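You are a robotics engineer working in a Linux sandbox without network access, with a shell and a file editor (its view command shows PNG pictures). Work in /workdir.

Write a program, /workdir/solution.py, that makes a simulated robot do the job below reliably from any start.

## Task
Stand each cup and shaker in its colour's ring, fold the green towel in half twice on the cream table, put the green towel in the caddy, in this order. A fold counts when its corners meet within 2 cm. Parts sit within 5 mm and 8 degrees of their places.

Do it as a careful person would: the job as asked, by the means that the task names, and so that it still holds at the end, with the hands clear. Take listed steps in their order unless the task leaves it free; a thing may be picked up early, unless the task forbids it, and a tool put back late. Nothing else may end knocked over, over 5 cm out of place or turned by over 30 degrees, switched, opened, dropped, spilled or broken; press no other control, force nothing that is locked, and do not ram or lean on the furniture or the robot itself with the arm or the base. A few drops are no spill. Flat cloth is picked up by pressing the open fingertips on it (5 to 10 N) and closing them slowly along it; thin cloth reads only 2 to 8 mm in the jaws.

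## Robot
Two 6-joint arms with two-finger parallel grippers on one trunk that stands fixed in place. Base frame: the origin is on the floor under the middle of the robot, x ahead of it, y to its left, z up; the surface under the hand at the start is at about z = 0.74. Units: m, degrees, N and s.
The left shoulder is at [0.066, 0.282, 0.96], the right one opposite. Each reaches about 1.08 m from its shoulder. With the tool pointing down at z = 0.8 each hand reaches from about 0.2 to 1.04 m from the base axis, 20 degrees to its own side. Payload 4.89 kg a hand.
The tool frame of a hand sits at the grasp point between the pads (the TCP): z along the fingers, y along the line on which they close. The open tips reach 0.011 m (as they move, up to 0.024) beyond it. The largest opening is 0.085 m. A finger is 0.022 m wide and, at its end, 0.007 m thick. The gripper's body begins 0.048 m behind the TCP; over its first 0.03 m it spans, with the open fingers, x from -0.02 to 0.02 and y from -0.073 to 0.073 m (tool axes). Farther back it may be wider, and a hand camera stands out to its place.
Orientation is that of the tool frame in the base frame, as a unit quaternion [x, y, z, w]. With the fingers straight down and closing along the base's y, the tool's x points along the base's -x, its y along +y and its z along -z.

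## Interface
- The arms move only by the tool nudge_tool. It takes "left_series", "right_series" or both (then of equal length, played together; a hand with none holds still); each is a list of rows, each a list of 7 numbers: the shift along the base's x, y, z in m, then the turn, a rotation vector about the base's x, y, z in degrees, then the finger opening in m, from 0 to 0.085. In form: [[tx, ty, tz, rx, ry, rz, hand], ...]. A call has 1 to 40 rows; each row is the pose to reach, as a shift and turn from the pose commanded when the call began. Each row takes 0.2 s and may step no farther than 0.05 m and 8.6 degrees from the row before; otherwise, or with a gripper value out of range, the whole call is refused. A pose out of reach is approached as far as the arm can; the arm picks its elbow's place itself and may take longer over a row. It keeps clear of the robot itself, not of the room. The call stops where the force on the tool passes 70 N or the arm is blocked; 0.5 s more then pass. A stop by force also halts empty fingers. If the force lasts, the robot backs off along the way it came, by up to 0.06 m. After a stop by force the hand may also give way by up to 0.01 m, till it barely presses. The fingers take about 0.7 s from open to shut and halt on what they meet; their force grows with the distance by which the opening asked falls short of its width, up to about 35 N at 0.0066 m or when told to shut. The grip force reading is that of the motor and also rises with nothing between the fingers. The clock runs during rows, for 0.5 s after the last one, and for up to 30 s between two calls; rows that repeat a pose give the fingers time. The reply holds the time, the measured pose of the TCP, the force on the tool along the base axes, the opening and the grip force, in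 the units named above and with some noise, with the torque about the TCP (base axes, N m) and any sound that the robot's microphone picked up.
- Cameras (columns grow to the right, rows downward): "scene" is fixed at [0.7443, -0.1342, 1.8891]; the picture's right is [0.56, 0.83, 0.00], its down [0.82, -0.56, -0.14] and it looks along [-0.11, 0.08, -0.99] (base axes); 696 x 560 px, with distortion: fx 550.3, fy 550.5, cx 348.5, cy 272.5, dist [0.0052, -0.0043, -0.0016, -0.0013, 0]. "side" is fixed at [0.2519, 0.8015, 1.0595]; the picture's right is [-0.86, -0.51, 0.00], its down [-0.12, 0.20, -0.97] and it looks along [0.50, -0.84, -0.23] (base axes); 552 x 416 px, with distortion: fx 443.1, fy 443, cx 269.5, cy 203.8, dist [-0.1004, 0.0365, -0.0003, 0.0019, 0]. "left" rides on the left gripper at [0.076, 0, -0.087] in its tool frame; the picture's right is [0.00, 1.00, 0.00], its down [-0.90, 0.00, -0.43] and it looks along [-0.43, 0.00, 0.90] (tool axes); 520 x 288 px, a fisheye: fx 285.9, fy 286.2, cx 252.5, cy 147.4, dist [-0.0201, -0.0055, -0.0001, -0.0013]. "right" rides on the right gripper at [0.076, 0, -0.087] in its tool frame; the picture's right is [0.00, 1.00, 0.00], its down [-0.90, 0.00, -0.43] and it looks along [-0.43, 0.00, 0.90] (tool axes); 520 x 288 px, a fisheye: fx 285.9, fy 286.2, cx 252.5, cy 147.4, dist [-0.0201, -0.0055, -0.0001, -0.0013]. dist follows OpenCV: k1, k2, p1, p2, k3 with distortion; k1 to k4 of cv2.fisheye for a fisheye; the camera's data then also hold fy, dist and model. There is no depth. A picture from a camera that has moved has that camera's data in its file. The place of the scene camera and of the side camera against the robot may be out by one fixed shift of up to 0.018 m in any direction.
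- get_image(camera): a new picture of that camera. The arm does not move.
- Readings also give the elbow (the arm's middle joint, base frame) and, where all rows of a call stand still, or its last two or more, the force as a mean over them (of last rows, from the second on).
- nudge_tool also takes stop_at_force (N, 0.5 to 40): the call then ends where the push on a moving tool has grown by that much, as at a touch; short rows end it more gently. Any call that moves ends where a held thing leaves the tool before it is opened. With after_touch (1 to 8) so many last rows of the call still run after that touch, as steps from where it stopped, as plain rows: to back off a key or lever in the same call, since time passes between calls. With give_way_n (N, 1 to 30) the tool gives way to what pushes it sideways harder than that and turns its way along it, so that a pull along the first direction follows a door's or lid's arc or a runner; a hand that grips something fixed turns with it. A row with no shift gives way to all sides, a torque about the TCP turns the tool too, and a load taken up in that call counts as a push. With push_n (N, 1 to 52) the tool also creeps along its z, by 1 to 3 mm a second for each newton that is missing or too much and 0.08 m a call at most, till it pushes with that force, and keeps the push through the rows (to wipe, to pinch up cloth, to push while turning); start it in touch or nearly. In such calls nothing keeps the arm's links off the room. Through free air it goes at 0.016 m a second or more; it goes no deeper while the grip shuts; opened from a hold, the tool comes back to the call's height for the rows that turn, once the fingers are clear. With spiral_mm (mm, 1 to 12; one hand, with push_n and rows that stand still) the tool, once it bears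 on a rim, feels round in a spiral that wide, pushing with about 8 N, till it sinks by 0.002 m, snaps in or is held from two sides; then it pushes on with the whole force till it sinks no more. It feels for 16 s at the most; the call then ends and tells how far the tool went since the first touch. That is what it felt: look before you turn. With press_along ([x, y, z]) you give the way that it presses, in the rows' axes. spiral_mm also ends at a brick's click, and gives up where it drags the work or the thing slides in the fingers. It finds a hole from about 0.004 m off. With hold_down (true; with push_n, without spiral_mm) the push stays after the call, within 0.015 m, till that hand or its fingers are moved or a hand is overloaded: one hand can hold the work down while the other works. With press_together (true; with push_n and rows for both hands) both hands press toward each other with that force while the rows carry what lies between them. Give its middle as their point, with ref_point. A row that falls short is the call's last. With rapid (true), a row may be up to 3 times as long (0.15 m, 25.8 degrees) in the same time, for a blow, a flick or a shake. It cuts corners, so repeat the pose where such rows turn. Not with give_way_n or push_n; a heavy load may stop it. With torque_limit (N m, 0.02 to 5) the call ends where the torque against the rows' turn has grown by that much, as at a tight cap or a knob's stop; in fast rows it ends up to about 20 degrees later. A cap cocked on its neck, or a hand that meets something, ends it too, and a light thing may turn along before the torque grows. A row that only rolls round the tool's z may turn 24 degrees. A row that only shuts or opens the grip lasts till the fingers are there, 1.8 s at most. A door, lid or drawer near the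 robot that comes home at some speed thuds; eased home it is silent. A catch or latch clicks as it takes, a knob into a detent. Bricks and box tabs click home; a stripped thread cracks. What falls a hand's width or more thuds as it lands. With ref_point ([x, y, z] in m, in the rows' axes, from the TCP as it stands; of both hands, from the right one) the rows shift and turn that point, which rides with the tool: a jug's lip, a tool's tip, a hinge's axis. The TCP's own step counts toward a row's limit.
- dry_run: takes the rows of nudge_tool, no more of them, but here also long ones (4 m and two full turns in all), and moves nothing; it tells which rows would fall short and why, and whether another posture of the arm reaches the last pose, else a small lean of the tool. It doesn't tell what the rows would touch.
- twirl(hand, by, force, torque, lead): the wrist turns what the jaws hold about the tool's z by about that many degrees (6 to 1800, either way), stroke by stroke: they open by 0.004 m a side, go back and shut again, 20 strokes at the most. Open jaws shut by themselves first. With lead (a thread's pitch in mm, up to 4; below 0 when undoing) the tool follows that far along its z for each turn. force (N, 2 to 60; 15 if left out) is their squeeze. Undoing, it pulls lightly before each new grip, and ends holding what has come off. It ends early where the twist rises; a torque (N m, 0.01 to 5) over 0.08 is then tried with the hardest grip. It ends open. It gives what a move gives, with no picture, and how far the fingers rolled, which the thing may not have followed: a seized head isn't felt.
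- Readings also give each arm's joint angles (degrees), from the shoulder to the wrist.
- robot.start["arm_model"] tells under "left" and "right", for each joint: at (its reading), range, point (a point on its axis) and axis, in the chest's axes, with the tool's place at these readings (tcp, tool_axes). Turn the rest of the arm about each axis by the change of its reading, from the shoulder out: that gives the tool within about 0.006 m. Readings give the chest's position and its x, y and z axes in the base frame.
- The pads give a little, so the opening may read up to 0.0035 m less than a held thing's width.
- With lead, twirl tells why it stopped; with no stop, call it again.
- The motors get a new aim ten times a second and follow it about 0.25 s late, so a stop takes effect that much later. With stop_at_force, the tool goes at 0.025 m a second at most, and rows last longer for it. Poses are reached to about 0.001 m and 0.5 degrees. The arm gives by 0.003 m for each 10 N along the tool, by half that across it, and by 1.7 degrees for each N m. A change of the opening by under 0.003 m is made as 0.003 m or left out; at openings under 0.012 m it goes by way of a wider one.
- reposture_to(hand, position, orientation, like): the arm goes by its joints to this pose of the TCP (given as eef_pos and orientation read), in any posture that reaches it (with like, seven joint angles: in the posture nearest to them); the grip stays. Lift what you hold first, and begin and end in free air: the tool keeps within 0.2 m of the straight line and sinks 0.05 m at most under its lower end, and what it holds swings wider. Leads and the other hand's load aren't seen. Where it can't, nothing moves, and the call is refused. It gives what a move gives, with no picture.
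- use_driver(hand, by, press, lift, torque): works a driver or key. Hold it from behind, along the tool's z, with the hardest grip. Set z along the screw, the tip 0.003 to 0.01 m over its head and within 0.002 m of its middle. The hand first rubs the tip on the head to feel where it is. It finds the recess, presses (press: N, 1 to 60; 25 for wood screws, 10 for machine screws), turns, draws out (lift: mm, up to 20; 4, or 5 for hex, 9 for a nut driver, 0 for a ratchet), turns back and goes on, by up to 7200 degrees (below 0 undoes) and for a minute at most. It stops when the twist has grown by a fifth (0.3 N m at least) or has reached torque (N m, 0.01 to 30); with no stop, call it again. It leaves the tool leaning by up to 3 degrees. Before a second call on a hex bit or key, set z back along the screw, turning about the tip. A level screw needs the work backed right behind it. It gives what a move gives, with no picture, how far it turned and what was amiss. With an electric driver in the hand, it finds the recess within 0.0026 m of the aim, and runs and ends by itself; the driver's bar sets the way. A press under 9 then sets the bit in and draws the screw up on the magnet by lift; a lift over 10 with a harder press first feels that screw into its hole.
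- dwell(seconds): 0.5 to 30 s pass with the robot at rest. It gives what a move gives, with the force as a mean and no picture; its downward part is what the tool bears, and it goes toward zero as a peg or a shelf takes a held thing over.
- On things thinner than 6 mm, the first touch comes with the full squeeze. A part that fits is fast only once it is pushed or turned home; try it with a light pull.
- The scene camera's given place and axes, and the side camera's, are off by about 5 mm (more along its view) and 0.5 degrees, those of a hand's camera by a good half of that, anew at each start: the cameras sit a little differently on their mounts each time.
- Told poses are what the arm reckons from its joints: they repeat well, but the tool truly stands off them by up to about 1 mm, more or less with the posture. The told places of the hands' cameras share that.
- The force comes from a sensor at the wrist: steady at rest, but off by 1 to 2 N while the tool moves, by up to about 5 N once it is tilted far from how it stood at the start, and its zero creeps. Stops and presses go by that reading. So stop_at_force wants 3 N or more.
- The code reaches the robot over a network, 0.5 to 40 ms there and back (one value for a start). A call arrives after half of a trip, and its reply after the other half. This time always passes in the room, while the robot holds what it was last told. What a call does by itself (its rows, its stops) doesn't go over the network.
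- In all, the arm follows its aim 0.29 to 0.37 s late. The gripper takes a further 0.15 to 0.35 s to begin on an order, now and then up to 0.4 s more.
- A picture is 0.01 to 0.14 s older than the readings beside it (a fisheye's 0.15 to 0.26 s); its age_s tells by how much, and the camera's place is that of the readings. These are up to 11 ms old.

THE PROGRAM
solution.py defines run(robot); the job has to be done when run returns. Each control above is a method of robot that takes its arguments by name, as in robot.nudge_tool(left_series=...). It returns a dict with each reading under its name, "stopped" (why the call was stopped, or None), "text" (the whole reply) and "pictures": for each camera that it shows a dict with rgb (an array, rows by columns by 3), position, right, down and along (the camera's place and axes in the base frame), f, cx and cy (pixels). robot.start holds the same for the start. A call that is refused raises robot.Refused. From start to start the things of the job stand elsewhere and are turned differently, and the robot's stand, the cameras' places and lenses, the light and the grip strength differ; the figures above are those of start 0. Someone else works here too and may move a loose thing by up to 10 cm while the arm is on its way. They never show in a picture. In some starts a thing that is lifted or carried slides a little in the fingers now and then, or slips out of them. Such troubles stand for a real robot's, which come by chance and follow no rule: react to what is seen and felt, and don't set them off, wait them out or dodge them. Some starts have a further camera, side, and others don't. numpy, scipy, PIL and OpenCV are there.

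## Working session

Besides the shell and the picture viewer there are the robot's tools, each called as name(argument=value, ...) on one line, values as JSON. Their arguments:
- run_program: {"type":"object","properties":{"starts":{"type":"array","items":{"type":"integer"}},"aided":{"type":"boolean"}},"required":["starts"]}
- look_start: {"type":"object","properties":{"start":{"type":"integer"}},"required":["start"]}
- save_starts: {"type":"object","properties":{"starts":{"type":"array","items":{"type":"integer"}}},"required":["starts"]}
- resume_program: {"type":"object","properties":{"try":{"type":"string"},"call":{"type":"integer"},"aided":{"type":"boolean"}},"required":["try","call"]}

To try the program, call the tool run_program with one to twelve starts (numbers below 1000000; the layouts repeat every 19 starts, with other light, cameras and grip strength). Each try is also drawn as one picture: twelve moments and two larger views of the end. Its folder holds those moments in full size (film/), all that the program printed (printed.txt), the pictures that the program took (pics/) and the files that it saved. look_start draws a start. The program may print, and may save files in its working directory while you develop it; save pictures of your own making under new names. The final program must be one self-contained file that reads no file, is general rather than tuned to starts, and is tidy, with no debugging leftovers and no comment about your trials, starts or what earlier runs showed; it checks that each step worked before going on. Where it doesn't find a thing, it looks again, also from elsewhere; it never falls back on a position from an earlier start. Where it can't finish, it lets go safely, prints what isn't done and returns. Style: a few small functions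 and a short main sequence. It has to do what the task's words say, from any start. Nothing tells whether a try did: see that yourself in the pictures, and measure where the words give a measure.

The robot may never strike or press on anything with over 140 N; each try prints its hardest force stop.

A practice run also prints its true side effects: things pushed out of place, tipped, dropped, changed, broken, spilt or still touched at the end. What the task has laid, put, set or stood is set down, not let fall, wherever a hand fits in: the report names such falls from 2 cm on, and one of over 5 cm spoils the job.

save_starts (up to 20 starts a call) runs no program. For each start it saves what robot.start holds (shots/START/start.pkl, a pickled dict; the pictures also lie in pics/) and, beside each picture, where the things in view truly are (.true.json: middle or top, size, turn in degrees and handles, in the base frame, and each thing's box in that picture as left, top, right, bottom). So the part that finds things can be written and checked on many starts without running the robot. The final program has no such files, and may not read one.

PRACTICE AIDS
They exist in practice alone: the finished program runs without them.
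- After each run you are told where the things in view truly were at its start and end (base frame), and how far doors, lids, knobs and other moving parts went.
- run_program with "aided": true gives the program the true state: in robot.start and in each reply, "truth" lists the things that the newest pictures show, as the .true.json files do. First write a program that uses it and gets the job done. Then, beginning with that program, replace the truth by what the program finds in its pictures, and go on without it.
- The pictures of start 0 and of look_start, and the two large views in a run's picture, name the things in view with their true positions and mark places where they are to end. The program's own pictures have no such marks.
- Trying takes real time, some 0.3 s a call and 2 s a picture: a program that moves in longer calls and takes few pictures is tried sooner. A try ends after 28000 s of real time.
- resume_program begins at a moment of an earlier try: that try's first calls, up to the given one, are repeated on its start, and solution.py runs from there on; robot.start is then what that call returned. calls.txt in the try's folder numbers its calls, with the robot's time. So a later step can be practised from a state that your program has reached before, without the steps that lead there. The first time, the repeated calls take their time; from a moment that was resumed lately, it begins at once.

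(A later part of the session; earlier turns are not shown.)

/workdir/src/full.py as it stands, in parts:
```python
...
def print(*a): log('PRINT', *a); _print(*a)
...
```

```bash
cd /workdir && wc -l src/*.py && cat src/towel.py
```

```text
    67 src/caddy.py
    93 src/cloth.py
   113 src/cloth_old.py
    75 src/cloth_v3.py
    93 src/cloth_v4.py
    92 src/cloth_v5.py
    84 src/cloth_v6.py
    90 src/cloth_v7.py
   246 src/core.py
    59 src/dev.py
    46 src/exp1.py
    46 src/exp10.py
    69 src/exp11.py
    86 src/exp12.py
    45 src/exp13.py
    54 src/exp14.py
    11 src/exp15.py
    47 src/exp16.py
    47 src/exp17.py
    31 src/exp18.py
    48 src/exp19.py
    60 src/exp2.py
   100 src/exp3.py
    44 src/exp4.py
    41 src/exp5.py
    41 src/exp6.py
    60 src/exp7.py
    40 src/exp8.py
    64 src/exp9.py
    55 src/full.py
   228 src/handle.py
   217 src/handle_v1.py
    17 src/main.py
    43 src/move.py
    11 src/only.py
    18 src/p1.py
    15 src/p2.py
    20 src/p3.py
    17 src/p4.py
     6 src/p5.py
   228 src/pieces.py
   199 src/pieces_v1.py
    31 src/plan.py
    19 src/px.py
    23 src/res.py
   141 src/room.py
   141 src/room_v1.py
   462 src/towel.py
   283 src/towel_old.py
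   372 src/towel_v2.py
   416 src/towel_v3.py
   348 src/towel_v4.py
   410 src/towel_v5.py
   405 src/towel_v6.py
   452 src/towel_v7.py
     8 src/tr.py
   240 src/vision.py
  6817 total


# ---------------------------------------------------------------- holding the towel

PRESS = 7.0
TIP_INSET = 0.042
FLAP = 0.05
CLEAN_TIP = 0.6


@dataclass(frozen=True, eq=False)
class Pinch:
    """Where the fingers meet on the cloth, and the bearing from there into it, across which they close."""
    xy: np.ndarray
    inward: float
    opening: float = 0.052
    yaw: float = 0.0
    splay: float = 45.0

    def suited(self, hand, aim):
        """The pinch with the wrist set so that it has room to bring the cloth round to that bearing."""
        best = facing(hand, self.xy) - wrap(aim - self.inward) / 2
        return replace(self, yaw=self.inward + 180 * np.round((best - self.inward) / 180))

    def pose(self, height):
        return pose(self.xy, TABLE_Z + tip_reach(self.opening) + height, self.yaw, self.opening)

    def slack(self, spot):
        """The shift toward that spot which makes up for the cloth that the pinch draws from there."""
        toward = unit(spot - self.xy)
        return abs(toward @ across(heading(self.inward))) * self.opening / 2 * toward

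    def possible(self, room, hand):
        floor = 0.012 if room.in_caddy(self.xy) else 0.006
        return risk(hand, self.pose(floor)[None], room.table, room.clouds())[0] < 3


def corner_pinch(outline, tip):
    return Pinch(tip + TIP_INSET * outline.inward(tip), bearing(outline.inward(tip)))


def edge_pinch(spot, inward, opening=0.048, inset=0.014, splay=0.0):
    """The pinch that raises a pleat square to the edge at that spot."""
    return Pinch(spot + inset * unit(inward), bearing(inward), opening, bearing(inward), splay)


def peel_pinch(outline):
    """The pinch that takes only the top layer of the folded towel, at its open corner."""
    tip = outline.extreme(135)
    inward = turned(outline.inward(tip), 45)
    return edge_pinch(tip - 0.035 * across(inward), inward, 0.046, 0.004)


def holding(room):
    return [h for h in HANDS if room.at[h][6] == 0 and room.width(h) > 0.0005]


def poise(room, pinches):
    if not all(p.possible(room, h) for h, p in pinches.items()):
        raise Mishap("the towel lies where it cannot be pinched")
    room.move({h: [opened(over(room.at[h]), p.opening), p.pose(0.14)] for h, p in pinches.items()})
    if any(norm(room.at[h][:3] - p.pose(0.14)[:3]) > 0.01 for h, p in pinches.items()):
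        raise Mishap("the arms were stopped on their way")
    room.pinches.update(pinches)


def press(room, pinches, height, force=PRESS):
    """Lowers the open fingertips from that height until each hand presses on the cloth with about that force."""
    room.move({h: [p.pose(height)] for h, p in pinches.items()}, hold=2)
    free = {h: room.force(h)[2] for h in pinches}
    room.move({h: [p.pose(0.0)] for h, p in pinches.items()}, step=0.005, stop_at_force=5)
    for _ in range(12):
        excess = {h: room.force(h)[2] - free[h] - force for h in pinches}
        if max(map(abs, excess.values())) < 1.8:
            return
        room.move({h: [raised(room.at[h], 0.0004 * e)] for h, e in excess.items()})


def nip(room, pinches, height=0.025):
    """Presses the open fingertips on the towel, closes them slowly along it as their reach grows, and lifts a little."""
    press(room, pinches, height)
    widest = max(p.opening for p in pinches.values())
    ends = np.append(np.linspace(widest, 0.013, int(np.clip(widest / 0.009, 1, 5)))[1:], 0)
    widths = {h: np.append(p.opening, ends) for h, p in pinches.items()}
    rises = {h: tip_reach((w[1:] + w[:-1]) / 2) - tip_reach(w[0]) for h, w in widths.items()}
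    middle = np.mean([p.xy for p in pinches.values()], axis=0)
    room.move({h: [opened(raised(shifted(room.at[h], p.slack(middle)), z), w) for z, w in zip(rises[h], ends)]
               for h, p in pinches.items()})
    room.move({h: [raised(room.at[h], 0.015)] for h in pinches}, step=0.02)


def pinch(room, pinches):
    """Gets hold of the towel with each of {hand: Pinch}."""
    poise(room, pinches)
    for _ in range(3):
        nip(room, pinches)
        pinches = {h: replace(p, xy=p.xy + 0.006 * heading(p.inward), opening=min(p.opening + 0.01, FULL_OPEN))
                   for h, p in pinches.items() if h not in holding(room)}
        if not pinches:
            return
    raise Mishap("the towel was not caught")


def hold_pose(room, hand, xy, z, inward, lean=(0.0, 0.0)):
    """The pose in which the cloth leaves that hand at the bearing inward."""
    middle, grip = facing(hand, xy), room.pinches[hand]
    return pose(xy, z, middle + np.clip(wrap(grip.yaw + inward - grip.inward - middle), -158, 158), 0, lean)


def abreast(way):
    """The bearing from the right hand to the left when they stand in a line across that way."""
    return (way + 90) % 180


def inward_of(hand, way, splay):
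    """The bearing of the cloth from a hand of a pair that goes that way: toward the other hand, and back by splay."""
    to_other = abreast(way) + 180 * (hand == "left")
    return to_other + splay * np.sign(wrap(way + 180 - to_other))


def pair(room, centre, z, span, way, lean=0.0):
    """Both hands side by side about that centre, set to go that way and leaning into it."""
    return {h: hold_pose(room, h, centre + SIDE[h] * span / 2 * heading(abreast(way)), z,
                         inward_of(h, way, room.pinches[h].splay), lean * heading(way)) for h in HANDS}


def span_of(room):
    return norm(room.at["left"][:2] - room.at["right"][:2])


def carry(room, *stages, **options):
    """Moves through the stages, each {hand: pose}, and checks that the towel stays in the fingers."""
    held = holding(room)
    paths = {h: [eased(h, stage[h], room.table) for stage in stages] for h in stages[0]}
    for _ in range(4):
        stop = room.move(paths, **options)
        if holding(room) != held:
            raise Mishap("the towel slipped")
        if "left the tool" not in (stop or ""):
            return stop
        left = min(sum(norm(q[:3] - path[-1][:3]) < norm(room.at[h][:3] - path[-1][:3]) for q in path) for h, path in paths.items())
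        paths = {h: path[-max(left, 1):] for h, path in paths.items()}
    return stop


def lift(room, z):
    if any(room.at[h][2] < z - 0.01 for h in holding(room)):
        carry(room, {h: raised(room.at[h], max(z - room.at[h][2], 0)) for h in holding(room)})


def trailing(hang, height=0.011, run_up=0.1):
    """Points (how far back, z) that draw cloth which hangs that far over the table, without slack, till the fingertips are at that height."""
    down = np.linspace(0.0, hang - height, 8)
    down = np.append(-0.03, down) if run_up else down
    ahead = hang * (1 - np.minimum(1 - down / hang, 1) ** 1.7) + run_up * np.sqrt(ramp(down, -0.03, down[-1]))
    return list(zip(ahead[-1] - ahead, TABLE_Z + tip_reach(0) + hang - down))


def release(room, hands, z=0.775, opening=0.02):
    """Sets down what these hands hold of the towel and draws them back along the fingers."""
    if any(room.at[h][2] > z + 0.003 for h in hands):
        room.move({h: [raised(room.at[h], min(z - room.at[h][2], 0))] for h in hands}, step=0.02, stop_at_force=8)
    room.grip(hands, opening)
    backs = {h: shifted(room.at[h], rotation(room.at[h]).apply([0, 0, -0.05])) for h in hands}
    room.move({h: [q, eased(h, pose(q, max(q[2], TRAVEL_Z), q[5], opening), room.table)] for h, q in backs.items()})


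def lay(room, stages):
    """Hangs the towel between the hands at the first stage, lets it come to rest and draws it through the others."""
    turn_abreast(room, stages[0])
    room.robot.dwell(seconds=0.5)
    carry(room, *stages[1:], step=0.03)


def stretch(room, centre, z, span, way):
    """Lifts the towel between the hands and parts them till it is taut, by that span at most; returns how far."""
    turn_abreast(room, pair(room, centre, z, min(span_of(room), 0.8 * span), way))
    carry(room, pair(room, centre, z, span, way), step=0.003, stop_at_force=3)
    return span_of(room)


def turn_abreast(room, goal):
    """Lifts both hands and brings them to their goals while their line turns and changes its length evenly."""
    lift(room, min(goal["left"][2] - 0.12, TRAVEL_Z))
    ends = [np.array([poses["right"], poses["left"]]) for poses in (room.at, goal)]
    lines = [(90 + wrap(bearing(q[1] - q[0]) - 90), norm(q[1, :2] - q[0, :2])) for q in ends]
    stages = []
    for t in (0.25, 0.5, 0.75, 1.0):
        q, (way, length) = ((1 - t) * np.array(a) + t * np.array(b) for a, b in (ends, lines))
        q[:, :2] = q[:, :2].mean(axis=0) + np.outer((-0.5, 0.5), length * heading(way))
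        stages.append(dict(right=q[0], left=q[1]))
    carry(room, *stages)


# ---------------------------------------------------------------- spreading the towel

def lane(room):
    """The y of the middle of the free strip between the caddy and the board."""
    x, y = room.grid.xy[:, 0, 0], room.grid.xy[0, :, 1]
    free = room.clearance()[abs(x - room.table[0] - 0.065) < 0.12].min(axis=0)
    return y[np.argmax(np.minimum(free, 0.21) - 0.2 * abs(y - room.caddy.centre[1] - 0.42))]


def look_at_towel(room, xy, hands=HANDS):
    xy = np.clip(xy, (0.33, room.table[1] - 0.2), room.table + (0.2, 0.35))
    room.move({h: [over(room.at[h]), eased(h, pose(xy + (0, SIDE[h] * 0.17), 1.06, -90 * SIDE[h]), room.table)] for h in hands})
    return outline_in(room, room.look(*hands))


def outline_in(room, views, z=TABLE_Z + 0.002):
    room.note_flat_things(views)
    shakers = [piece.cloud() for piece in room.others() if piece.colour == "green"]
    return Outline([view.without(shakers) for view in views], room.table, z)


def find_towel(room):
    """Looks at the towel from near by: where the overview shows it, or else all over the table."""
    with suppress(Unseen):
        return look_at_towel(room, outline_in(room, room.overview()).centre)
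    for spot in [room.table + (x, y) for x in (-0.22, 0.15) for y in (0.05, -0.2, 0.35)]:
        with suppress(Unseen):
            return look_at_towel(room, look_at_towel(room, spot).centre)
    raise Failed("the towel was not found")


def pinch_a_tip(room, outline):
    """Pinches the likeliest corner that a hand can get at, or else any part of the towel."""
    inner = outline.points[np.argsort(norm(outline.points - outline.centre))[::200]]
    grips = [corner_pinch(outline, tip) for tip in outline.tips()] + [Pinch(xy, 0.0) for xy in inner]
    for grip in [peel_pinch(outline)] * room.folded + grips:
        for hand in sorted(HANDS, key=lambda h: norm(shoulder(h)[:2] - grip.xy)):
            grip = grip.suited(hand, grip.inward)
            if grip.possible(room, hand):
                room.park(OTHER[hand])
                return pinch(room, {hand: grip})
    raise Failed("the towel is out of reach")


def trail(room, hand, end, path):
    """Hangs the towel from this hand and trails it out to that side; returns its outline and its far tip."""
    side, other = SIDE[hand], OTHER[hand]
    x, y = max(room.table[0] - 0.22, 0.42), np.clip(lane(room), -0.08, 0.0)
    stages = [{hand: hold_pose(room, hand, (x, y + side * (end - back)), z, -90 * side)} for back, z in path]
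    room.go(other, over(room.at[other]), eased(other, pose((x, y - side * 0.45), 1.0, 90 * side), room.table))
    lift(room, 1.15)
    carry(room, {hand: hold_pose(room, hand, (x, y), 1.33, -90 * side)}, stages[0])
    carry(room, *stages[1:], step=0.035)
    outline = look_at_towel(room, (x, y - side * 0.03), [other])
    return outline, outline.rim[np.argmax(norm(outline.rim - room.at[hand][:2] - (0, 0.12 * side)))]


def take_tail(room, hand):
    """Trails the towel from this hand and pinches its far tip with the other; a short tail is trailed lower."""
    tail = 0.0
    with suppress(Unseen):
        for _ in range(3):
            outline, tip = trail(room, hand, 0.42, trailing(DIAGONAL - TIP_INSET - 0.016, 0.2))
            tail = norm(tip - room.at[hand][:2])
            if tail < 0.27 or outline.squareness(tip) > CLEAN_TIP:
                break
    if tail < 0.27:
        outline, tip = trail(room, hand, 0.2, trailing(0.34, 0.04))
    pinch(room, {OTHER[hand]: corner_pinch(outline, tip).suited(OTHER[hand], 90 * SIDE[hand])})


def take_diagonal(room):
    """From one hand's hold on the towel, gets hold of two opposite corners."""
    hand, span = holding(room)[0], DIAGONAL - 2 * TIP_INSET - 0.02
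    for _ in range(4):
        take_tail(room, hand)
        room.pinches = {h: replace(p, splay=0.0) for h, p in room.pinches.items()}
        centre = np.array([max(room.table[0] - 0.22, 0.45), lane(room)])
        if stretch(room, centre, 0.97, span, 180) > span - 0.015:
            return
        carry(room, pair(room, centre, 0.85, span_of(room) - 0.03, 180))
        release(room, [hand], 0.85)
        hand = OTHER[hand]
    raise Mishap("the towel is tangled")


def ear_near(outline, spot):
    return max(outline.tips(), key=lambda tip: outline.squareness(tip) - 4 * norm(tip - spot))


def take_short_edge(room):
    """Lays the towel doubled along the held diagonal, and moves one hand to the corner that then lies on top; returns that hand."""
    end, span = np.array([max(room.table[0] - 0.28, 0.43), max(lane(room), -0.1)]), span_of(room)
    for _ in range(3):
        lay(room, [pair(room, end + (back, 0), z, span, 180) for back, z in trailing(0.27, 0.035)])
        outline = outline_in(room, room.look("scene"))
        keeper = "left" if outline.stripe_bearing(end + (0.08, 0)) < 0 else "right"
        spot = end + (0.26, 0.1 * SIDE[keeper])
        ear = ear_near(outline, spot)
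        if outline.squareness(ear) - 4 * norm(ear - spot) > CLEAN_TIP - 0.25:
            break
    other = OTHER[keeper]
    release(room, [other], 0.8)
    outline = look_at_towel(room, ear, [other])
    ear = ear_near(outline, ear)
    along = turned(outline.inward(ear), 45 * SIDE[other])
    room.pinches[keeper] = replace(room.pinches[keeper], splay=45.0)
    pinch(room, {other: edge_pinch(ear + FLAP * turned(along, -90 * SIDE[other]), along).suited(other, -90 * SIDE[other])})
    return other


def lay_flat(room, span):
    """Lays the towel out, away from the robot, from the held ends of a short edge; returns its outline."""
    centre = np.array([max(room.table[0] - 0.115, 0.62), lane(room)])
    hang = LONG - FLAP - 0.015
    lay(room, [pair(room, centre + (hang - LONG / 2 - back, 0), z, span, 0) for back, z in trailing(hang)])
    release(room, HANDS)
    return look_at_towel(room, centre)


def edge_ends(outline, way, length):
    """The ends of the edge that faces that way, which should be about that long, and the direction from right to left."""
    if outline.edge_length(way) < 0.6 * length:
        raise Mishap("the towel lies in a heap")
    tips = outline.edge(way)
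    return tips, unit(tips["left"] - tips["right"])


def unroll(room, outline, way):
    """Lays the towel out crosswise from the long edge that faces that way, so that the other long edge falls open."""
    tips, along = edge_ends(outline, way, LONG)
    pinch(room, {h: edge_pinch(tips[h] - 0.035 * SIDE[h] * along, -across(along), splay=90.0).suited(h, 0) for h in HANDS})
    end, span = np.array([0.42, lane(room)]), span_of(room)
    lay(room, [pair(room, end + (back, 0), z, span, 180) for back, z in trailing(SHORT - 0.029, run_up=0.06)])
    release(room, HANDS)
    return look_at_towel(room, end + (SHORT / 2, 0))


def turn_over(room, outline, way):
    """Lays the spread towel out again, from the short edge that faces that way."""
    tips, along = edge_ends(outline, way, SHORT)
    pinch(room, {h: edge_pinch(tips[h] - FLAP * across(along), -SIDE[h] * along).suited(h, -90 * SIDE[h]) for h in HANDS})
    return lay_flat(room, span_of(room))


def spread(room):
    """Lays the towel out from any state, by way of a diagonal; returns its outline and which way its better long edge faces."""
    pinch_a_tip(room, find_towel(room))
    room.folded = False
    take_diagonal(room)
    at_edge = take_short_edge(room)
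    span = stretch(room, np.array([0.42, lane(room)]), 1.25, SHORT - 0.03, 0)
    return lay_flat(room, span - 0.012), 90 * SIDE[at_edge]


def lies_flat(outline, gap):
    """Whether the near half has its width and both its corners; the far end keeps a flap where it was held."""
    near, far = outline.ends()
    widths = np.array([norm(left - right) for left, right in (near, near + LONG / 2 * unit(far - near))])
    return outline.gaps(near).max() < gap and abs(widths - SHORT).max() < 0.013 and norm(far - near).min() > LONG - 0.085


def lay_out(room):
    """Spreads the towel and turns it over until it lies flat; returns its outline."""
    outline, way = spread(room)
    for gap in (0.018, 0.02, 0.025, 0.03):
        if norm(np.subtract(*outline.ends()[0])) < SHORT - 0.022:
            outline, way = turn_over(room, unroll(room, outline, way), 90), 90
        else:
            outline = turn_over(room, outline, 180)
        if lies_flat(outline, gap):
            return outline
    raise Mishap("the towel does not come to lie flat")


# ---------------------------------------------------------------- folding the towel and putting it away

SIZES = ((LONG, SHORT), (SHORT, LONG / 2), (LONG / 2, SHORT / 2))
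FOLD_WAYS = (315, 0)
FOLD_LEANS = (40, 60)
FOLD_OPENINGS = (0.048, 0.051)
FOLD_INSETS = (0.014, 0.013)
FOLD_EXCESS = (0.016, 0.0135)


def halving_line(outline, folds):
    """Where the line that halves the towel meets its left and its right edge."""
    near, far = outline.ends()
    if folds:
        return dict(zip(HANDS, (near + far) / 2))
    ends = near + LONG / 2 * unit(far - near)
    middle = ends.mean(axis=0)
    stripes = heading(np.mean([outline.stripe_bearing(middle + 0.55 * (end - middle)) % 180 for end in ends]))
    return {h: middle + dot(end - middle, stripes) * stripes for h, end in zip(HANDS, ends)}


def fold(room, outline, folds):
    """Lifts the towel, folded that often so far, by the ends of its halving line, and trails both halves onto the table."""
    spots = halving_line(outline, folds)
    pinch(room, {h: edge_pinch(spots[h], spots[OTHER[h]] - spots[h], FOLD_OPENINGS[folds], FOLD_INSETS[folds]) for h in HANDS})
    room.folded = True
    way, half, span = FOLD_WAYS[folds], SIZES[folds][0] / 2, span_of(room)
    centre = np.array([max(room.table[0] - 0.12, 0.56) - 0.08 * folds, lane(room)])
    hang = half - 0.015
    lay(room, [pair(room, centre + (hang - half / 2 - back) * heading(way), z, span, way, FOLD_LEANS[folds])
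               for back, z in trailing(hang)])
    release(room, HANDS)
    return look_at_towel(room, centre)


def check_fold(outline, folds, leeway):
    """The layers lie on each other if their common outline is the rectangle that so many folds make."""
    gaps, errors = outline.flaws(*SIZES[folds])
    open_gap = gaps[np.argmax(outline.corners() @ heading(135))] if folds == 2 else 0.0
    if max(gaps.max() - 0.02, open_gap - 0.0115, errors.max() - FOLD_EXCESS[folds - 1], -errors.min() - 0.016) > leeway:
        raise Mishap("the towel's corners do not meet")


def stow(room, outline):
    """Draws the folded towel by its closed corner over the caddy's wall into the compartment."""
    corners, half, inset = outline.corners(), np.array(SIZES[2][::-1]) * (0.5, -0.5), 0.02
    way = room.caddy.yaw + bearing(half)
    lead = np.argmax(corners @ heading(-45))
    inward = unit(unit(corners[(lead + 1) % 4] - corners[lead]) + unit(corners[lead - 1] - corners[lead]))
    aim = bearing(inward) + wrap(way - bearing(corners[lead] - corners[lead - 2]))
    room.park("left")
    pinch(room, {"right": Pinch(corners[lead] + inset * inward, bearing(inward), 0.06).suited("right", aim)})
    end = room.caddy.world(COMPARTMENT + half) + (0.006 - inset) * heading(way)
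    carry(room, *({"right": hold_pose(room, "right", end - back * heading(way), z, aim)}
                  for back, z in ((0.37, 0.84), (0.12, 0.84), (0, 0.785))), step=0.02)
    release(room, ["right"], 0.785)


def check_stowed(room):
    views = look_around(room, room.caddy.world(COMPARTMENT), 0.28, [0])
    outline = outline_in(room, views or room.overview(), CADDY_FLOOR + 0.006)
    outside = abs(turned(outline.rim - room.caddy.centre, -room.caddy.yaw) - COMPARTMENT) - COMPARTMENT_HALF
    gaps, errors = outline.flaws(*SIZES[2])
    if outside.max() > 0.018 or gaps.max() > 0.028 or errors.max() > 0.028 or outline.area < 0.85 * np.prod(SIZES[2]):
        raise Mishap("the towel does not lie folded in the caddy")


def let_go_of_towel(room):
    """Sets down whatever the hands hold of the towel, in the middle of the table."""
    held = holding(room)
    if held:
        by = np.array([max(room.table[0] - 0.15, 0.5), lane(room)]) - np.mean([room.at[h][:2] for h in held], axis=0)
        room.move({h: [over(room.at[h]), shifted(over(room.at[h]), by)] for h in held})
        release(room, held, 0.8)


def put_towel_away(room):
    """Lays the towel out, folds it twice and stows it; begins again when a step fails."""
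    for attempt in range(6):
        try:
            outline = lay_out(room)
            for folds in (0, 1):
                outline = fold(room, outline, folds)
                check_fold(outline, folds + 1, 0.001 * attempt)
            locate_caddy(room)
            stow(room, outline)
            check_stowed(room)
            room.stowed = True
            return
        except Mishap as mishap:
            print("Trying again:", mishap)
            let_go_of_towel(room)
    raise Failed("the towel could not be folded and stowed")
```

```bash
cd /workdir && cat src/cloth.py src/main.py && cat build.sh
```

```text
# ---------------------------------------------------------------- seeing the towel

LONG, SHORT = 0.472, 0.333
DIAGONAL = np.hypot(LONG, SHORT)


def filled(green):
    return cv2.morphologyEx(green.astype(np.uint8), cv2.MORPH_CLOSE, disc(6))


class Outline:
    """The towel's shape on the table, as all the views together leave it."""

    def __init__(self, views, table, z=TABLE_Z + 0.002):
        self.grid = grid = Grid(table, TABLE_HALF + 0.02, 0.002)
        clear, like = (np.array([grid.view(v.picture, image(v), z) for v in views])
                       for image in (lambda v: v.clear, lambda v: v.likeness("towel")))
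        hidden = clear < 0.99
        nearest = np.argmin([norm(grid.xy - v.picture["position"][:2]) for v in views] + 9 * hidden, axis=0)
        self.green = np.take_along_axis(like * ~hidden, nearest[None], axis=0)[0]
        patches = filled(self.green > 0.5)
        for green, unknown in zip(like, hidden):
            patches &= cv2.dilate(filled((green > 0.3) | unknown), disc(2))
        contours = cv2.findContours(patches, cv2.RETR_EXTERNAL, cv2.CHAIN_APPROX_NONE)[0]
        if not contours or max(map(cv2.contourArea, contours)) * grid.cell ** 2 < 0.002:
            raise Unseen("the towel is not in view")
        contour = max(contours, key=cv2.contourArea)
        self.mask = cv2.drawContours(np.zeros_like(patches), [contour], -1, 1, -1)
        self.rim = grid.xy[contour[:, 0, 1], contour[:, 0, 0]]
        self.points = grid.xy[self.mask > 0]
        self.area = len(self.points) * grid.cell ** 2
        self.centre = self.points.mean(axis=0)

    def extreme(self, way):
        return self.rim[np.argmax(heading(way) @ self.rim.T, axis=-1)]

    def inward(self, tip):
        return unit(self.points[norm(self.points - tip) < 0.045].mean(axis=0) - tip)

    def squareness(self, tip):
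        """Up to 1, how much that tip looks like a corner of the towel that lies flat and free."""
        around = Grid((0, 0), 0.04, 0.002).xy.reshape(-1, 2)
        around = around[norm(around) < 0.04]
        inside = unit(around) @ self.inward(tip) > np.sqrt(0.5)
        spots = tip + around - 0.003 * self.inward(tip)
        return np.where(inside, self.grid.read(self.green, spots), -self.grid.read(self.mask, spots)).sum() / inside.sum()

    def tips(self):
        """The points that stick out, those most like a free corner first."""
        tips = np.unique(self.extreme(np.arange(0, 360, 10)), axis=0)
        return sorted(tips, key=lambda tip: -self.squareness(tip) - 2 * norm(tip - self.centre))

    def stripe_bearing(self, xy):
        """Which way, from -90 to 90, the stripes run around that point."""
        gx, gy = np.gradient(cv2.GaussianBlur(self.green, (0, 0), 1.0)) * cv2.erode(self.mask, disc(3))
        near = norm(self.grid.xy - xy) < 0.07
        return bearing([(gy * gy - gx * gx)[near].sum(), -2 * (gx * gy)[near].sum()]) / 2

    def corners(self):
        """Where its four straight sides meet, counterclockwise and starting with a longer side."""
        body = self.grid.xy[cv2.morphologyEx(self.mask, cv2.MORPH_OPEN, disc(14)) > 0]
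        box = cv2.boxPoints(cv2.minAreaRect((body if len(body) else self.rim).astype(np.float32))).astype(float)
        box = np.roll(box, int(norm(box[1] - box[0]) < norm(box[2] - box[1])), axis=0)
        normals, levels = [], []
        for a, b in zip(box, np.roll(box, -1, axis=0)):
            along, inside = (self.rim - a) @ unit(b - a), (self.rim - a) @ across(unit(b - a))
            side = self.rim[(abs(inside - 0.02) < 0.03) & (abs(along - norm(b - a) / 2) < 0.38 * norm(b - a))]
            line = cv2.fitLine(1000 * (side if len(side) > 9 else np.array([a, b])), cv2.DIST_L1, 0, 0.01, 0.01).ravel()
            normals.append(across(line[:2]))
            levels.append(normals[-1] @ line[2:] / 1000 - np.sign(normals[-1] @ (self.centre - a)) * self.grid.cell / 2)
        return np.array([np.linalg.lstsq([normals[i - 1], normals[i]], [levels[i - 1], levels[i]])[0] for i in range(4)], float)

    def gaps(self, spots):
        return cKDTree(self.points).query(spots)[0]

    def flaws(self, long, short):
        """How much is missing at each corner, and by how much each side differs from that of such a rectangle."""
        corners = self.corners()
        return self.gaps(corners), norm(np.roll(corners, -1, axis=0) - corners) - (long, short, long, short)

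    def edge(self, way):
        """The ends, one for each hand, of the edge that faces that way."""
        return {h: self.extreme(way - 45 * SIDE[h]) for h in HANDS}

    def edge_length(self, way):
        return norm(np.subtract(*self.edge(way).values()))

    def ends(self):
        """The near and the far ends of its longer sides, each pair from left to right."""
        sides = sorted(self.corners().reshape(2, 2, 2), key=lambda side: -side[:, 1].sum())
        return np.stack([side[np.argsort(side[:, 0])] for side in sides], axis=1)


# ---------------------------------------------------------------- the job

def run(robot):
    room = Room(robot)
    try:
        stand_pieces(room)
        put_towel_away(room)
        check_rings(room)
    except (Failed, Mishap) as trouble:
        print("Stopped:", trouble)
    let_go_of_towel(room)
    room.park(*HANDS)
    undone = [f"the {piece.name} is not in its ring" for piece in PIECES if piece.name not in room.placed]
    undone += [] if room.stowed else ["the towel is not folded and in the caddy"]
    print("Not done: " + "; ".join(undone) if undone else "Done.")
#!/bin/bash
cd /workdir; F=""; for f in "$@"; do F="$F src/$f.py"; done; cat $F > solution.py; python3 -c "import ast;ast.parse(open('solution.py').read())" && date
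```

```bash
cd /workdir && cat sm.sh; ./sm.sh 035 | cut -c1-220 | head -120
```

```text
#!/bin/bash
# summary of towel stages
r=$1; shift
for d in ${@:-$(ls -d runs/${r}_start* | sed 's/.*start//')}; do echo "--- $d"; grep -E '^(NOTE span|STATE|RATCHET|NOTE edge .* (T|unroll) |NOTE edge 90|PRINT Try|AGAIN|TOWEL|ENOUGH|IRON)' runs/${r}_start$d/log.txt | sed 's/NOTE //; s/, / /g' | cut -c1-200; done
--- 164
span 0.4736 [259 455 399 67] [423 48 278 530]
span 0.2541 [267 486 403 67] [49 427 448 279]
STATE 0 False gaps [8 5 1 13] w [4 0] len [-115 -41] true [378 275 334 323 400 512] z [0 4 1 0]
STATE 0 True gaps [6 2 6 25] w [4 2] len [-73 -70] true [342 364 327 332 474 491] z [12 6 0 5]
STATE 1 T area 0.98 [4 5 4 6] [-1 -5 5 -3] true [9 5 332 333 337 328] z [3 9 1 0]
RATCHET 44 inset [12 10] off [-1 4] [2.4 4.4] [17 16 8 7] > 18 [2.4 4.4] [18 18 6 6] > 21 [3.2 4.4] [19 18 5 5] > 54 [4.0 4.4] [39 34 23 20]
STATE 2 T area 1.05 [16 17 12 6] [2 4 1 23] true [30 31 6 10 35 27] z [4 8 0 0]
--- 165
span 0.4737 [403 37 291 521] [281 507 374 53]
span 0.2918 [438 41 306 533] [534 297 53 431]
STATE 0 True gaps [4 1 1 1] w [-2 -4] len [-58 -58] true [374 373 337 332 499 504] z [2 0 6 2]
STATE 1 T area 0.98 [4 9 2 7] [4 -5 6 -8] true [3 13 337 333 335 334] z [0 2 11 0]
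RATCHET 51 inset [11 14] off [-2 -3] [3.6 4.4] [24 19 23 18] > 54 [4.0 4.4] [35 56 31 39]
STATE 2 T area 1.03 [14 6 8 5] [-7 5 1 13] true [29 16 5 23 15 32] z [2 0 12 3]
--- 166
span 0.4707 [261 498 407 51] [416 31 274 513]
span 0.2725 [290 518 431 60] [56 433 525 295]
STATE 0 True gaps [15 4 1 1] w [2 0] len [-48 -56] true [373 364 316 333 496 486] z [6 8 2 13]
STATE 1 T area 1.01 [6 7 3 6] [1 2 7 1] true [8 23 318 336 332 322] z [6 1 0 14]
RATCHET 44 inset [5 13] off [5 0] [4.0 2.4] [18 19 17 18] > 18 [3.2 2.4] [17 21 17 21] > 21 [4.0 2.4] [15 22 16 23]
STATE 2 T area 1.01 [7 6 16 5] [4 4 -8 8] true [11 33 34 10 7 41] z [7 2 0 0]
--- 167
span 0.4748 [419 57 290 492] [265 507 384 63]
span 0.2844 [436 60 301 526] [525 315 53 432]
STATE 0 True gaps [4 7 1 2] w [9 1] len [-65 -57] true [365 371 333 334 495 499] z [0 0 4 2]
STATE 1 T area 0.99 [2 5 2 1] [5 -4 4 -6] true [4 15 338 335 338 335] z [0 3 12 0]
RATCHET 51 inset [7 11] off [-1 -2] [5.3 5.3] [18 20 17 20] > 54 [5.9 5.3] [36 39 36 40]
STATE 2 T area 0.99 [3 4 4 6] [-8 4 -6 7] true [12 10 2 16 10 14] z [2 0 12 3]
--- 168
span 0.4743 [281 498 387 30] [403 66 284 504]
span 0.2912 [298 543 467 32] [40 431 537 316]
STATE 0 True gaps [1 4 1 2] w [1 0] len [-55 -51] true [373 374 328 336 494 505] z [0 1 2 0]
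STATE 1 T area 1.02 [2 10 4 6] [4 5 4 3] true [10 2 327 337 327 337] z [3 0 0 2]
RATCHET 44 inset [8 9] off [-4 1] [2.8 5.3] [15 20 15 20] > 18 [3.7 5.3] [13 22 13 23]
STATE 2 T area 1.03 [2 4 3 7] [0 7 0 3] true [10 4 9 3 9 7] z [6 3 2 0]
--- 169
span 0.4723 [256 502 385 33] [429 65 281 502]
span 0.2302 [273 515 449 40] [84 437 506 253]
STATE 0 True gaps [3 4 14 8] w [3 3] len [-48 -48] true [378 364 336 332 493 506] z [4 2 2 0]
STATE 1 T area 1.02 [3 6 2 5] [3 2 5 4] true [46 2 336 306 337 305] z [3 0 0 2]
RATCHET 51 inset [11 -6] off [-1 -18] [2.4 4.8] [18 21 18 22] > 54 [10.3 4.8] [16 37 16 39]
STATE 2 T area 1.26 [63 37 8 7] [33 37 -5 75] true [139 99 38 60 80 159] z [4 0 0 0]
--- 170
span 0.4368 [34 420 427 109] [468 246 26 442]
span 0.4426 [35 411 476 112] [475 255 37 428]
span 0.4733 [30 430 506 101] [503 257 37 417]
span 0.2481 [435 55 284 500] [514 262 38 418]
STATE 0 True gaps [17 5 1 2] w [-1 0] len [-60 -60] true [359 370 334 318 501 476] z [3 22 0 2]
STATE 1 T area 0.98 [7 7 2 1] [11 -7 1 -7] true [32 9 335 322 343 315] z [3 24 3 0]
RATCHET 44 inset [3 11] off [13 -2] [2.3 4.4] [27 12 20 10] > 18 [2.3 4.4] [29 15 18 10] > 21 [2.1 4.4] [25 17 15 10] > 54 [6.7 4.4] [27 30 21 19]
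STATE 2 T area 1.01 [7 2 5 14] [-6 -3 -5 17] true [72 7 9 71 12 74] z [1 0 7 1]
--- 171
span 0.4725 [256 515 426 64] [432 52 262 509]
span 0.269 [286 520 437 68] [56 432 528 280]
STATE 0 True gaps [7 2 6 15] w [3 4] len [-49 -51] true [366 370 336 328 499 493] z [4 2 9 0]
STATE 1 T area 1.02 [2 2 3 6] [-1 4 6 3] true [7 3 337 334 335 336] z [7 0 0 1]
RATCHET 51 inset [9 11] off [-1 -1] [2.4 4.0] [16 20 15 18] > 54 [3.5 4.0] [34 41 31 36]
STATE 2 T area 1.05 [8 5 3 6] [-1 4 -2 16] true [11 26 16 7 18 20] z [10 3 0 0]
--- 172
span 0.4736 [269 501 409 47] [410 30 285 513]
span 0.2863 [298 538 445 34] [54 432 534 305]
STATE 0 True gaps [2 4 10 1] w [5 5] len [-49 -53] true [374 374 334 335 499 505] z [1 2 2 0]
STATE 1 T area 1.02 [3 7 4 5] [4 2 6 3] true [5 4 335 336 332 339] z [4 0 0 2]
RATCHET 44 inset [10 9] off [-2 1] [2.4 5.3] [17 18 8 8] > 18 [2.4 5.3] [18 18 8 8] > 21 [2.4 5.3] [18 18 7 8] > 54 [4.8 5.3] [32 38 19 23]
STATE 2 T area 1.08 [11 15 6 8] [-3 5 3 29] true [30 32 8 5 29 34] z [6 3 0 0]
--- 173
span 0.4742 [255 506 383 48] [430 34 284 515]
span 0.2739 [295 505 402 49] [61 433 520 296]
STATE 0 True gaps [2 1 1 1] w [3 1] len [-52 -52] true [375 374 334 335 500 504] z [4 2 3 1]
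STATE 1 T area 1.03 [3 4 4 6] [6 4 7 4] true [8 4 335 337 337 335] z [8 0 0 3]
RATCHET 51 inset [11 11] off [-1 -2] [6.1 4.8] [16 18 17 19] > 54 [6.1 4.8] [36 38 36 39]
STATE 2 T area 1.04 [5 3 5 5] [3 5 1 7] true [8 11 14 3 10 13] z [10 3 1 0]
--- 175
span 0.4736 [413 57 284 482] [271 515 410 19]
span 0.2907 [447 62 308 537] [535 298 56 432]
STATE 0 True gaps [10 2 1 1] w [0 3] len [-59 -55] true [368 375 335 328 502 493] z [2 19 1 2]
STATE 1 T area 1.00 [2 6 4 1] [6 -1 5 -6] true [21 6 338 330 336 333] z [0 19 6 0]
RATCHET 51 inset [8 12] off [2 0] [3.2 2.9] [19 17 20 17] > 54 [4.3 2.9] [34 39 34 37]
STATE 2 T area 1.04 [16 3 20 6] [-14 8 1 23] true [24 22 14 18 8 38] z [2 0 6 1]
--- 176
span 0.4744 [263 510 384 59] [414 41 284 514]
span 0.2878 [302 545 451 59] [55 433 532 314]
STATE 0 False gaps [2 1 13 2] w [-26 -4] len [-50 -50] true [373 376 333 336 500 504] z [6 2 2 0]
STATE 0 True gaps [4 14 1 6] w [8 1] len [-77 -65] true [317 360 322 320 469 463] z [3 0 0 12]
STATE 1 T area 1.00 [4 11 2 6] [6 -3 6 -1] true [17 4 336 328 339 325] z [0 1 2 0]
RATCHET 44 inset [1 6] off [-6 1] [2.4 5.3] [14 18 9 9] > 18 [2.9 5.3] [13 19 5 7] > 21 [2.9 5.3] [13 19 4 7] > 54 [4.0 5.3] [28 35 18 21]
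STATE 2 T area 1.08 [15 6 3 6] [10 1 -3 28] true [33 24 24 35 43 37] z [1 5 0 0]
```

```bash
cd /workdir && grep -H "STATE 2" runs/0{2[4-9],3[0-5]}_start*/log.txt | sed 's/runs\///; s/\/log.txt:/ /; s/NOTE //; s/, / /g' | python3 -c "
import sys,re
rows=[]
for l in sys.stdin:
    m=re.findall(r'\[([^\]]*)\]',l)
    try:
        g,e,t=[list(map(float,x.split())) for x in m[:3]]
    except Exception as ex: continue
    rows.append((max(t),l.split()[0],g,e))
for r in sorted(rows): print(r)
" | cut -c1-140
```

```text
(10.0, '029_start101', [5.0, 4.0, 4.0, 6.0], [-4.0, 5.0, -6.0, 5.0])
(10.0, '029_start90', [9.0, 3.0, 3.0, 3.0], [-8.0, 2.0, -8.0, 6.0])
(10.0, '029_start90', [9.0, 5.0, 0.0, 2.0], [-3.0, -7.0, -20.0, 3.0])
(10.0, '031_start147', [6.0, 6.0, 9.0, 6.0], [1.0, 8.0, 4.0, 8.0])
(10.0, '035_start168', [2.0, 4.0, 3.0, 7.0], [0.0, 7.0, 0.0, 3.0])
(11.0, '029_start101', [10.0, 5.0, 1.0, 2.0], [-3.0, -11.0, -30.0, 5.0])
(11.0, '029_start111', [10.0, 4.0, 1.0, 1.0], [-3.0, -10.0, -20.0, 8.0])
(11.0, '029_start93', [7.0, 3.0, 1.0, 2.0], [1.0, -6.0, -16.0, 7.0])
(11.0, '032_start156', [6.0, 4.0, 1.0, 5.0], [-3.0, -9.0, -6.0, 6.0])
(12.0, '029_start76', [5.0, 1.0, 3.0, 4.0], [1.0, -1.0, -2.0, 9.0])
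(12.0, '029_start76', [11.0, 16.0, 1.0, 3.0], [10.0, -16.0, -27.0, 10.0])
(13.0, '028_start62', [9.0, 4.0, 1.0, 2.0], [7.0, -11.0, -14.0, 7.0])
(13.0, '029_start111', [5.0, 3.0, 5.0, 6.0], [-6.0, 1.0, -6.0, 9.0])
(13.0, '029_start81', [8.0, 6.0, 4.0, 5.0], [-5.0, 5.0, -12.0, 3.0])
(14.0, '028_start62', [7.0, 6.0, 4.0, 6.0], [2.0, 3.0, 2.0, 9.0])
(14.0, '029_start104', [4.0, 6.0, 7.0, 4.0], [0.0, 7.0, 0.0, 7.0])
(14.0, '029_start81', [13.0, 6.0, 1.0, 2.0], [1.0, -9.0, -24.0, 12.0])
(14.0, '029_start91', [7.0, 8.0, 4.0, 5.0], [-2.0, 5.0, -8.0, 5.0])
(14.0, '029_start91', [11.0, 9.0, 1.0, 2.0], [-2.0, -9.0, -24.0, 11.0])
(14.0, '031_start148', [10.0, 4.0, 8.0, 5.0], [0.0, 2.0, -7.0, 7.0])
(14.0, '035_start173', [5.0, 3.0, 5.0, 5.0], [3.0, 5.0, 1.0, 7.0])
(15.0, '029_start104', [6.0, 6.0, 1.0, 3.0], [-1.0, -5.0, -14.0, 7.0])
(15.0, '029_start93', [6.0, 4.0, 6.0, 4.0], [5.0, 4.0, 1.0, 9.0])
(15.0, '032_start156', [7.0, 10.0, 1.0, 3.0], [-5.0, -14.0, -19.0, 8.0])
(16.0, '026_start9', [3.0, 3.0, 5.0, 7.0], [-2.0, 4.0, 6.0, 3.0])
(16.0, '028_start59', [7.0, 6.0, 11.0, 6.0], [-2.0, 6.0, -2.0, 6.0])
(16.0, '028_start59', [13.0, 6.0, 1.0, 1.0], [12.0, -9.0, -20.0, 11.0])
(16.0, '028_start67', [5.0, 6.0, 15.0, 6.0], [7.0, 6.0, -11.0, 6.0])
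(16.0, '032_start152', [5.0, 1.0, 3.0, 6.0], [2.0, 3.0, 2.0, 9.0])
(16.0, '035_start167', [3.0, 4.0, 4.0, 6.0], [-8.0, 4.0, -6.0, 7.0])
(17.0, '026_start16', [4.0, 2.0, 2.0, 2.0], [1.0, -1.0, -3.0, 2.0])
(17.0, '028_start57', [10.0, 18.0, 11.0, 6.0], [5.0, 10.0, 1.0, 9.0])
(17.0, '028_start67', [8.0, 12.0, 0.0, 7.0], [5.0, -20.0, -20.0, 20.0])
(17.0, '031_start140', [5.0, 4.0, 5.0, 7.0], [-2.0, 6.0, -2.0, 11.0])
(18.0, '027_start17', [2.0, 7.0, 6.0, 6.0], [-1.0, 8.0, 3.0, 5.0])
(20.0, '027_start0', [8.0, 2.0, 2.0, 3.0], [2.0, 3.0, 2.0, 4.0])
(20.0, '028_start59', [11.0, 10.0, 12.0, 4.0], [4.0, 5.0, 4.0, 14.0])
(20.0, '028_start61', [7.0, 9.0, 18.0, 2.0], [-8.0, 11.0, 5.0, 4.0])
(20.0, '028_start64', [3.0, 8.0, 3.0, 6.0], [-5.0, 7.0, 2.0, 5.0])
(20.0, '028_start64', [13.0, 6.0, 1.0, 2.0], [9.0, -6.0, -16.0, 15.0])
(21.0, '027_start3', [7.0, 16.0, 1.0, 4.0], [9.0, 6.0, -13.0, 11.0])
(21.0, '027_start4', [9.0, 11.0, 13.0, 6.0], [3.0, 5.0, 7.0, 9.0])
(22.0, '027_start15', [8.0, 12.0, 10.0, 6.0], [5.0, 7.0, 6.0, 4.0])
(22.0, '027_start5', [7.0, 2.0, 6.0, 5.0], [3.0, 3.0, 1.0, 6.0])
(23.0, '026_start10', [4.0, 27.0, 12.0, 7.0], [15.0, 11.0, 2.0, 8.0])
(23.0, '032_start162', [12.0, 7.0, 1.0, 13.0], [-2.0, -9.0, 2.0, 22.0])
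(25.0, '025_start8', [4.0, 6.0, 9.0, 11.0], [0.0, 2.0, -3.0, 12.0])
(25.0, '028_start70', [7.0, 12.0, 15.0, 5.0], [5.0, 6.0, 1.0, 2.0])
(25.0, '031_start150', [17.0, 8.0, 4.0, 4.0], [9.0, 7.0, -6.0, 9.0])
(25.0, '032_start160', [16.0, 6.0, 4.0, 4.0], [-7.0, -5.0, 0.0, 9.0])
(25.0, '032_start163', [6.0, 17.0, 1.0, 1.0], [15.0, 21.0, -5.0, -1.0])
(26.0, '031_start142', [14.0, 6.0, 9.0, 6.0], [-1.0, 10.0, -7.0, 12.0])
(26.0, '035_start171', [8.0, 5.0, 3.0, 6.0], [-1.0, 4.0, -2.0, 16.0])
(27.0, '031_start141', [12.0, 1.0, 4.0, 4.0], [8.0, 3.0, 0.0, 11.0])
(29.0, '025_start0', [7.0, 3.0, 1.0, 3.0], [-3.0, 0.0, -1.0, 6.0])
(29.0, '031_start146', [15.0, 8.0, 15.0, 8.0], [0.0, 6.0, -10.0, 14.0])
(30.0, '026_start14', [10.0, 7.0, 2.0, 5.0], [2.0, 4.0, -13.0, 13.0])
(32.0, '028_start69', [5.0, 11.0, 3.0, 7.0], [-4.0, 3.0, -4.0, 16.0])
(32.0, '035_start165', [14.0, 6.0, 8.0, 5.0], [-7.0, 5.0, 1.0, 13.0])
(33.0, '028_start70', [20.0, 4.0, 1.0, 2.0], [8.0, -7.0, -12.0, 16.0])
(34.0, '031_start143', [21.0, 4.0, 13.0, 1.0], [12.0, 3.0, -3.0, 23.0])
(34.0, '035_start172', [11.0, 15.0, 6.0, 8.0], [-3.0, 5.0, 3.0, 29.0])
(35.0, '026_start12', [5.0, 0.0, 18.0, 4.0], [-21.0, 12.0, 4.0, 16.0])
(35.0, '035_start164', [16.0, 17.0, 12.0, 6.0], [2.0, 4.0, 1.0, 23.0])
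(36.0, '026_start6', [8.0, 16.0, 1.0, 3.0], [16.0, -4.0, -2.0, -4.0])
(38.0, '035_start175', [16.0, 3.0, 20.0, 6.0], [-14.0, 8.0, 1.0, 23.0])
(39.0, '025_start6', [4.0, 3.0, 7.0, 7.0], [-8.0, 7.0, -8.0, 10.0])
(40.0, '032_start152', [13.0, 4.0, 1.0, 9.0], [-9.0, -3.0, 0.0, 36.0])
(41.0, '028_start62', [12.0, 19.0, 8.0, 4.0], [21.0, 4.0, -4.0, 6.0])
(41.0, '035_start166', [7.0, 6.0, 16.0, 5.0], [4.0, 4.0, -8.0, 8.0])
(42.0, '031_start144', [17.0, 2.0, 4.0, 4.0], [0.0, 4.0, 3.0, 24.0])
(43.0, '035_start176', [15.0, 6.0, 3.0, 6.0], [10.0, 1.0, -3.0, 28.0])
(45.0, '032_start159', [29.0, 4.0, 6.0, 5.0], [22.0, -5.0, 1.0, 32.0])
(47.0, '025_start2', [7.0, 0.0, 12.0, 6.0], [-7.0, -2.0, -2.0, 5.0])
(48.0, '025_start1', [26.0, 12.0, 4.0, 6.0], [6.0, -14.0, -14.0, -11.0])
(49.0, '032_start154', [17.0, 1.0, 6.0, 10.0], [-6.0, -22.0, 4.0, 48.0])
(49.0, '032_start157', [22.0, 1.0, 7.0, 6.0], [-12.0, -12.0, 3.0, 46.0])
(49.0, '032_start161', [26.0, 2.0, 6.0, 8.0], [11.0, -14.0, -12.0, 35.0])
(50.0, '026_start0', [15.0, 17.0, 6.0, 2.0], [20.0, 2.0, 3.0, 4.0])
(54.0, '027_start18', [7.0, 15.0, 10.0, 7.0], [-12.0, 9.0, -30.0, 5.0])
(56.0, '031_start151', [30.0, 3.0, 21.0, 7.0], [-4.0, 8.0, 4.0, 40.0])
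(74.0, '035_start170', [7.0, 2.0, 5.0, 14.0], [-6.0, -3.0, -5.0, 17.0])
(122.0, '026_start1', [81.0, 14.0, 3.0, 4.0], [28.0, 4.0, -12.0, 95.0])
(123.0, '024_start4', [70.0, 5.0, 24.0, 26.0], [39.0, 67.0, -10.0, 56.0])
(139.0, '026_start5', [5.0, 48.0, 6.0, 9.0], [-18.0, 56.0, 10.0, 6.0])
(140.0, '027_start6', [57.0, 9.0, 5.0, 5.0], [13.0, 5.0, -6.0, 53.0])
(143.0, '028_start61', [73.0, 7.0, 14.0, 8.0], [-1.0, 18.0, 9.0, 72.0])
(153.0, '028_start75', [79.0, 1.0, 15.0, 6.0], [16.0, 8.0, 3.0, 85.0])
(155.0, '029_start78', [107.0, 18.0, 4.0, 5.0], [41.0, 17.0, -3.0, 104.0])
(159.0, '035_start169', [63.0, 37.0, 8.0, 7.0], [33.0, 37.0, -5.0, 75.0])
(164.0, '032_start161', [34.0, 72.0, 7.0, 14.0], [2.0, 57.0, 12.0, 41.0])
(165.0, '028_start61', [105.0, 29.0, 10.0, 11.0], [44.0, 31.0, 1.0, 110.0])
(188.0, '028_start65', [37.0, 46.0, 17.0, 7.0], [30.0, 51.0, 2.0, 31.0])
(201.0, '032_start158', [10.0, 94.0, 20.0, 22.0], [26.0, 45.0, 3.0, 92.0])
(210.0, '028_start69', [8.0, 39.0, 40.0, 6.0], [-34.0, 71.0, 8.0, 60.0])
(218.0, '025_start5', [32.0, 11.0, 6.0, 20.0], [11.0, 5.0, 22.0, 7.0])
(242.0, '029_start96', [11.0, 15.0, 50.0, 89.0], [56.0, 53.0, 112.0, 50.0])
(268.0, '028_start65', [8.0, 19.0, 63.0, 57.0], [77.0, 62.0, 95.0, 19.0])
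```

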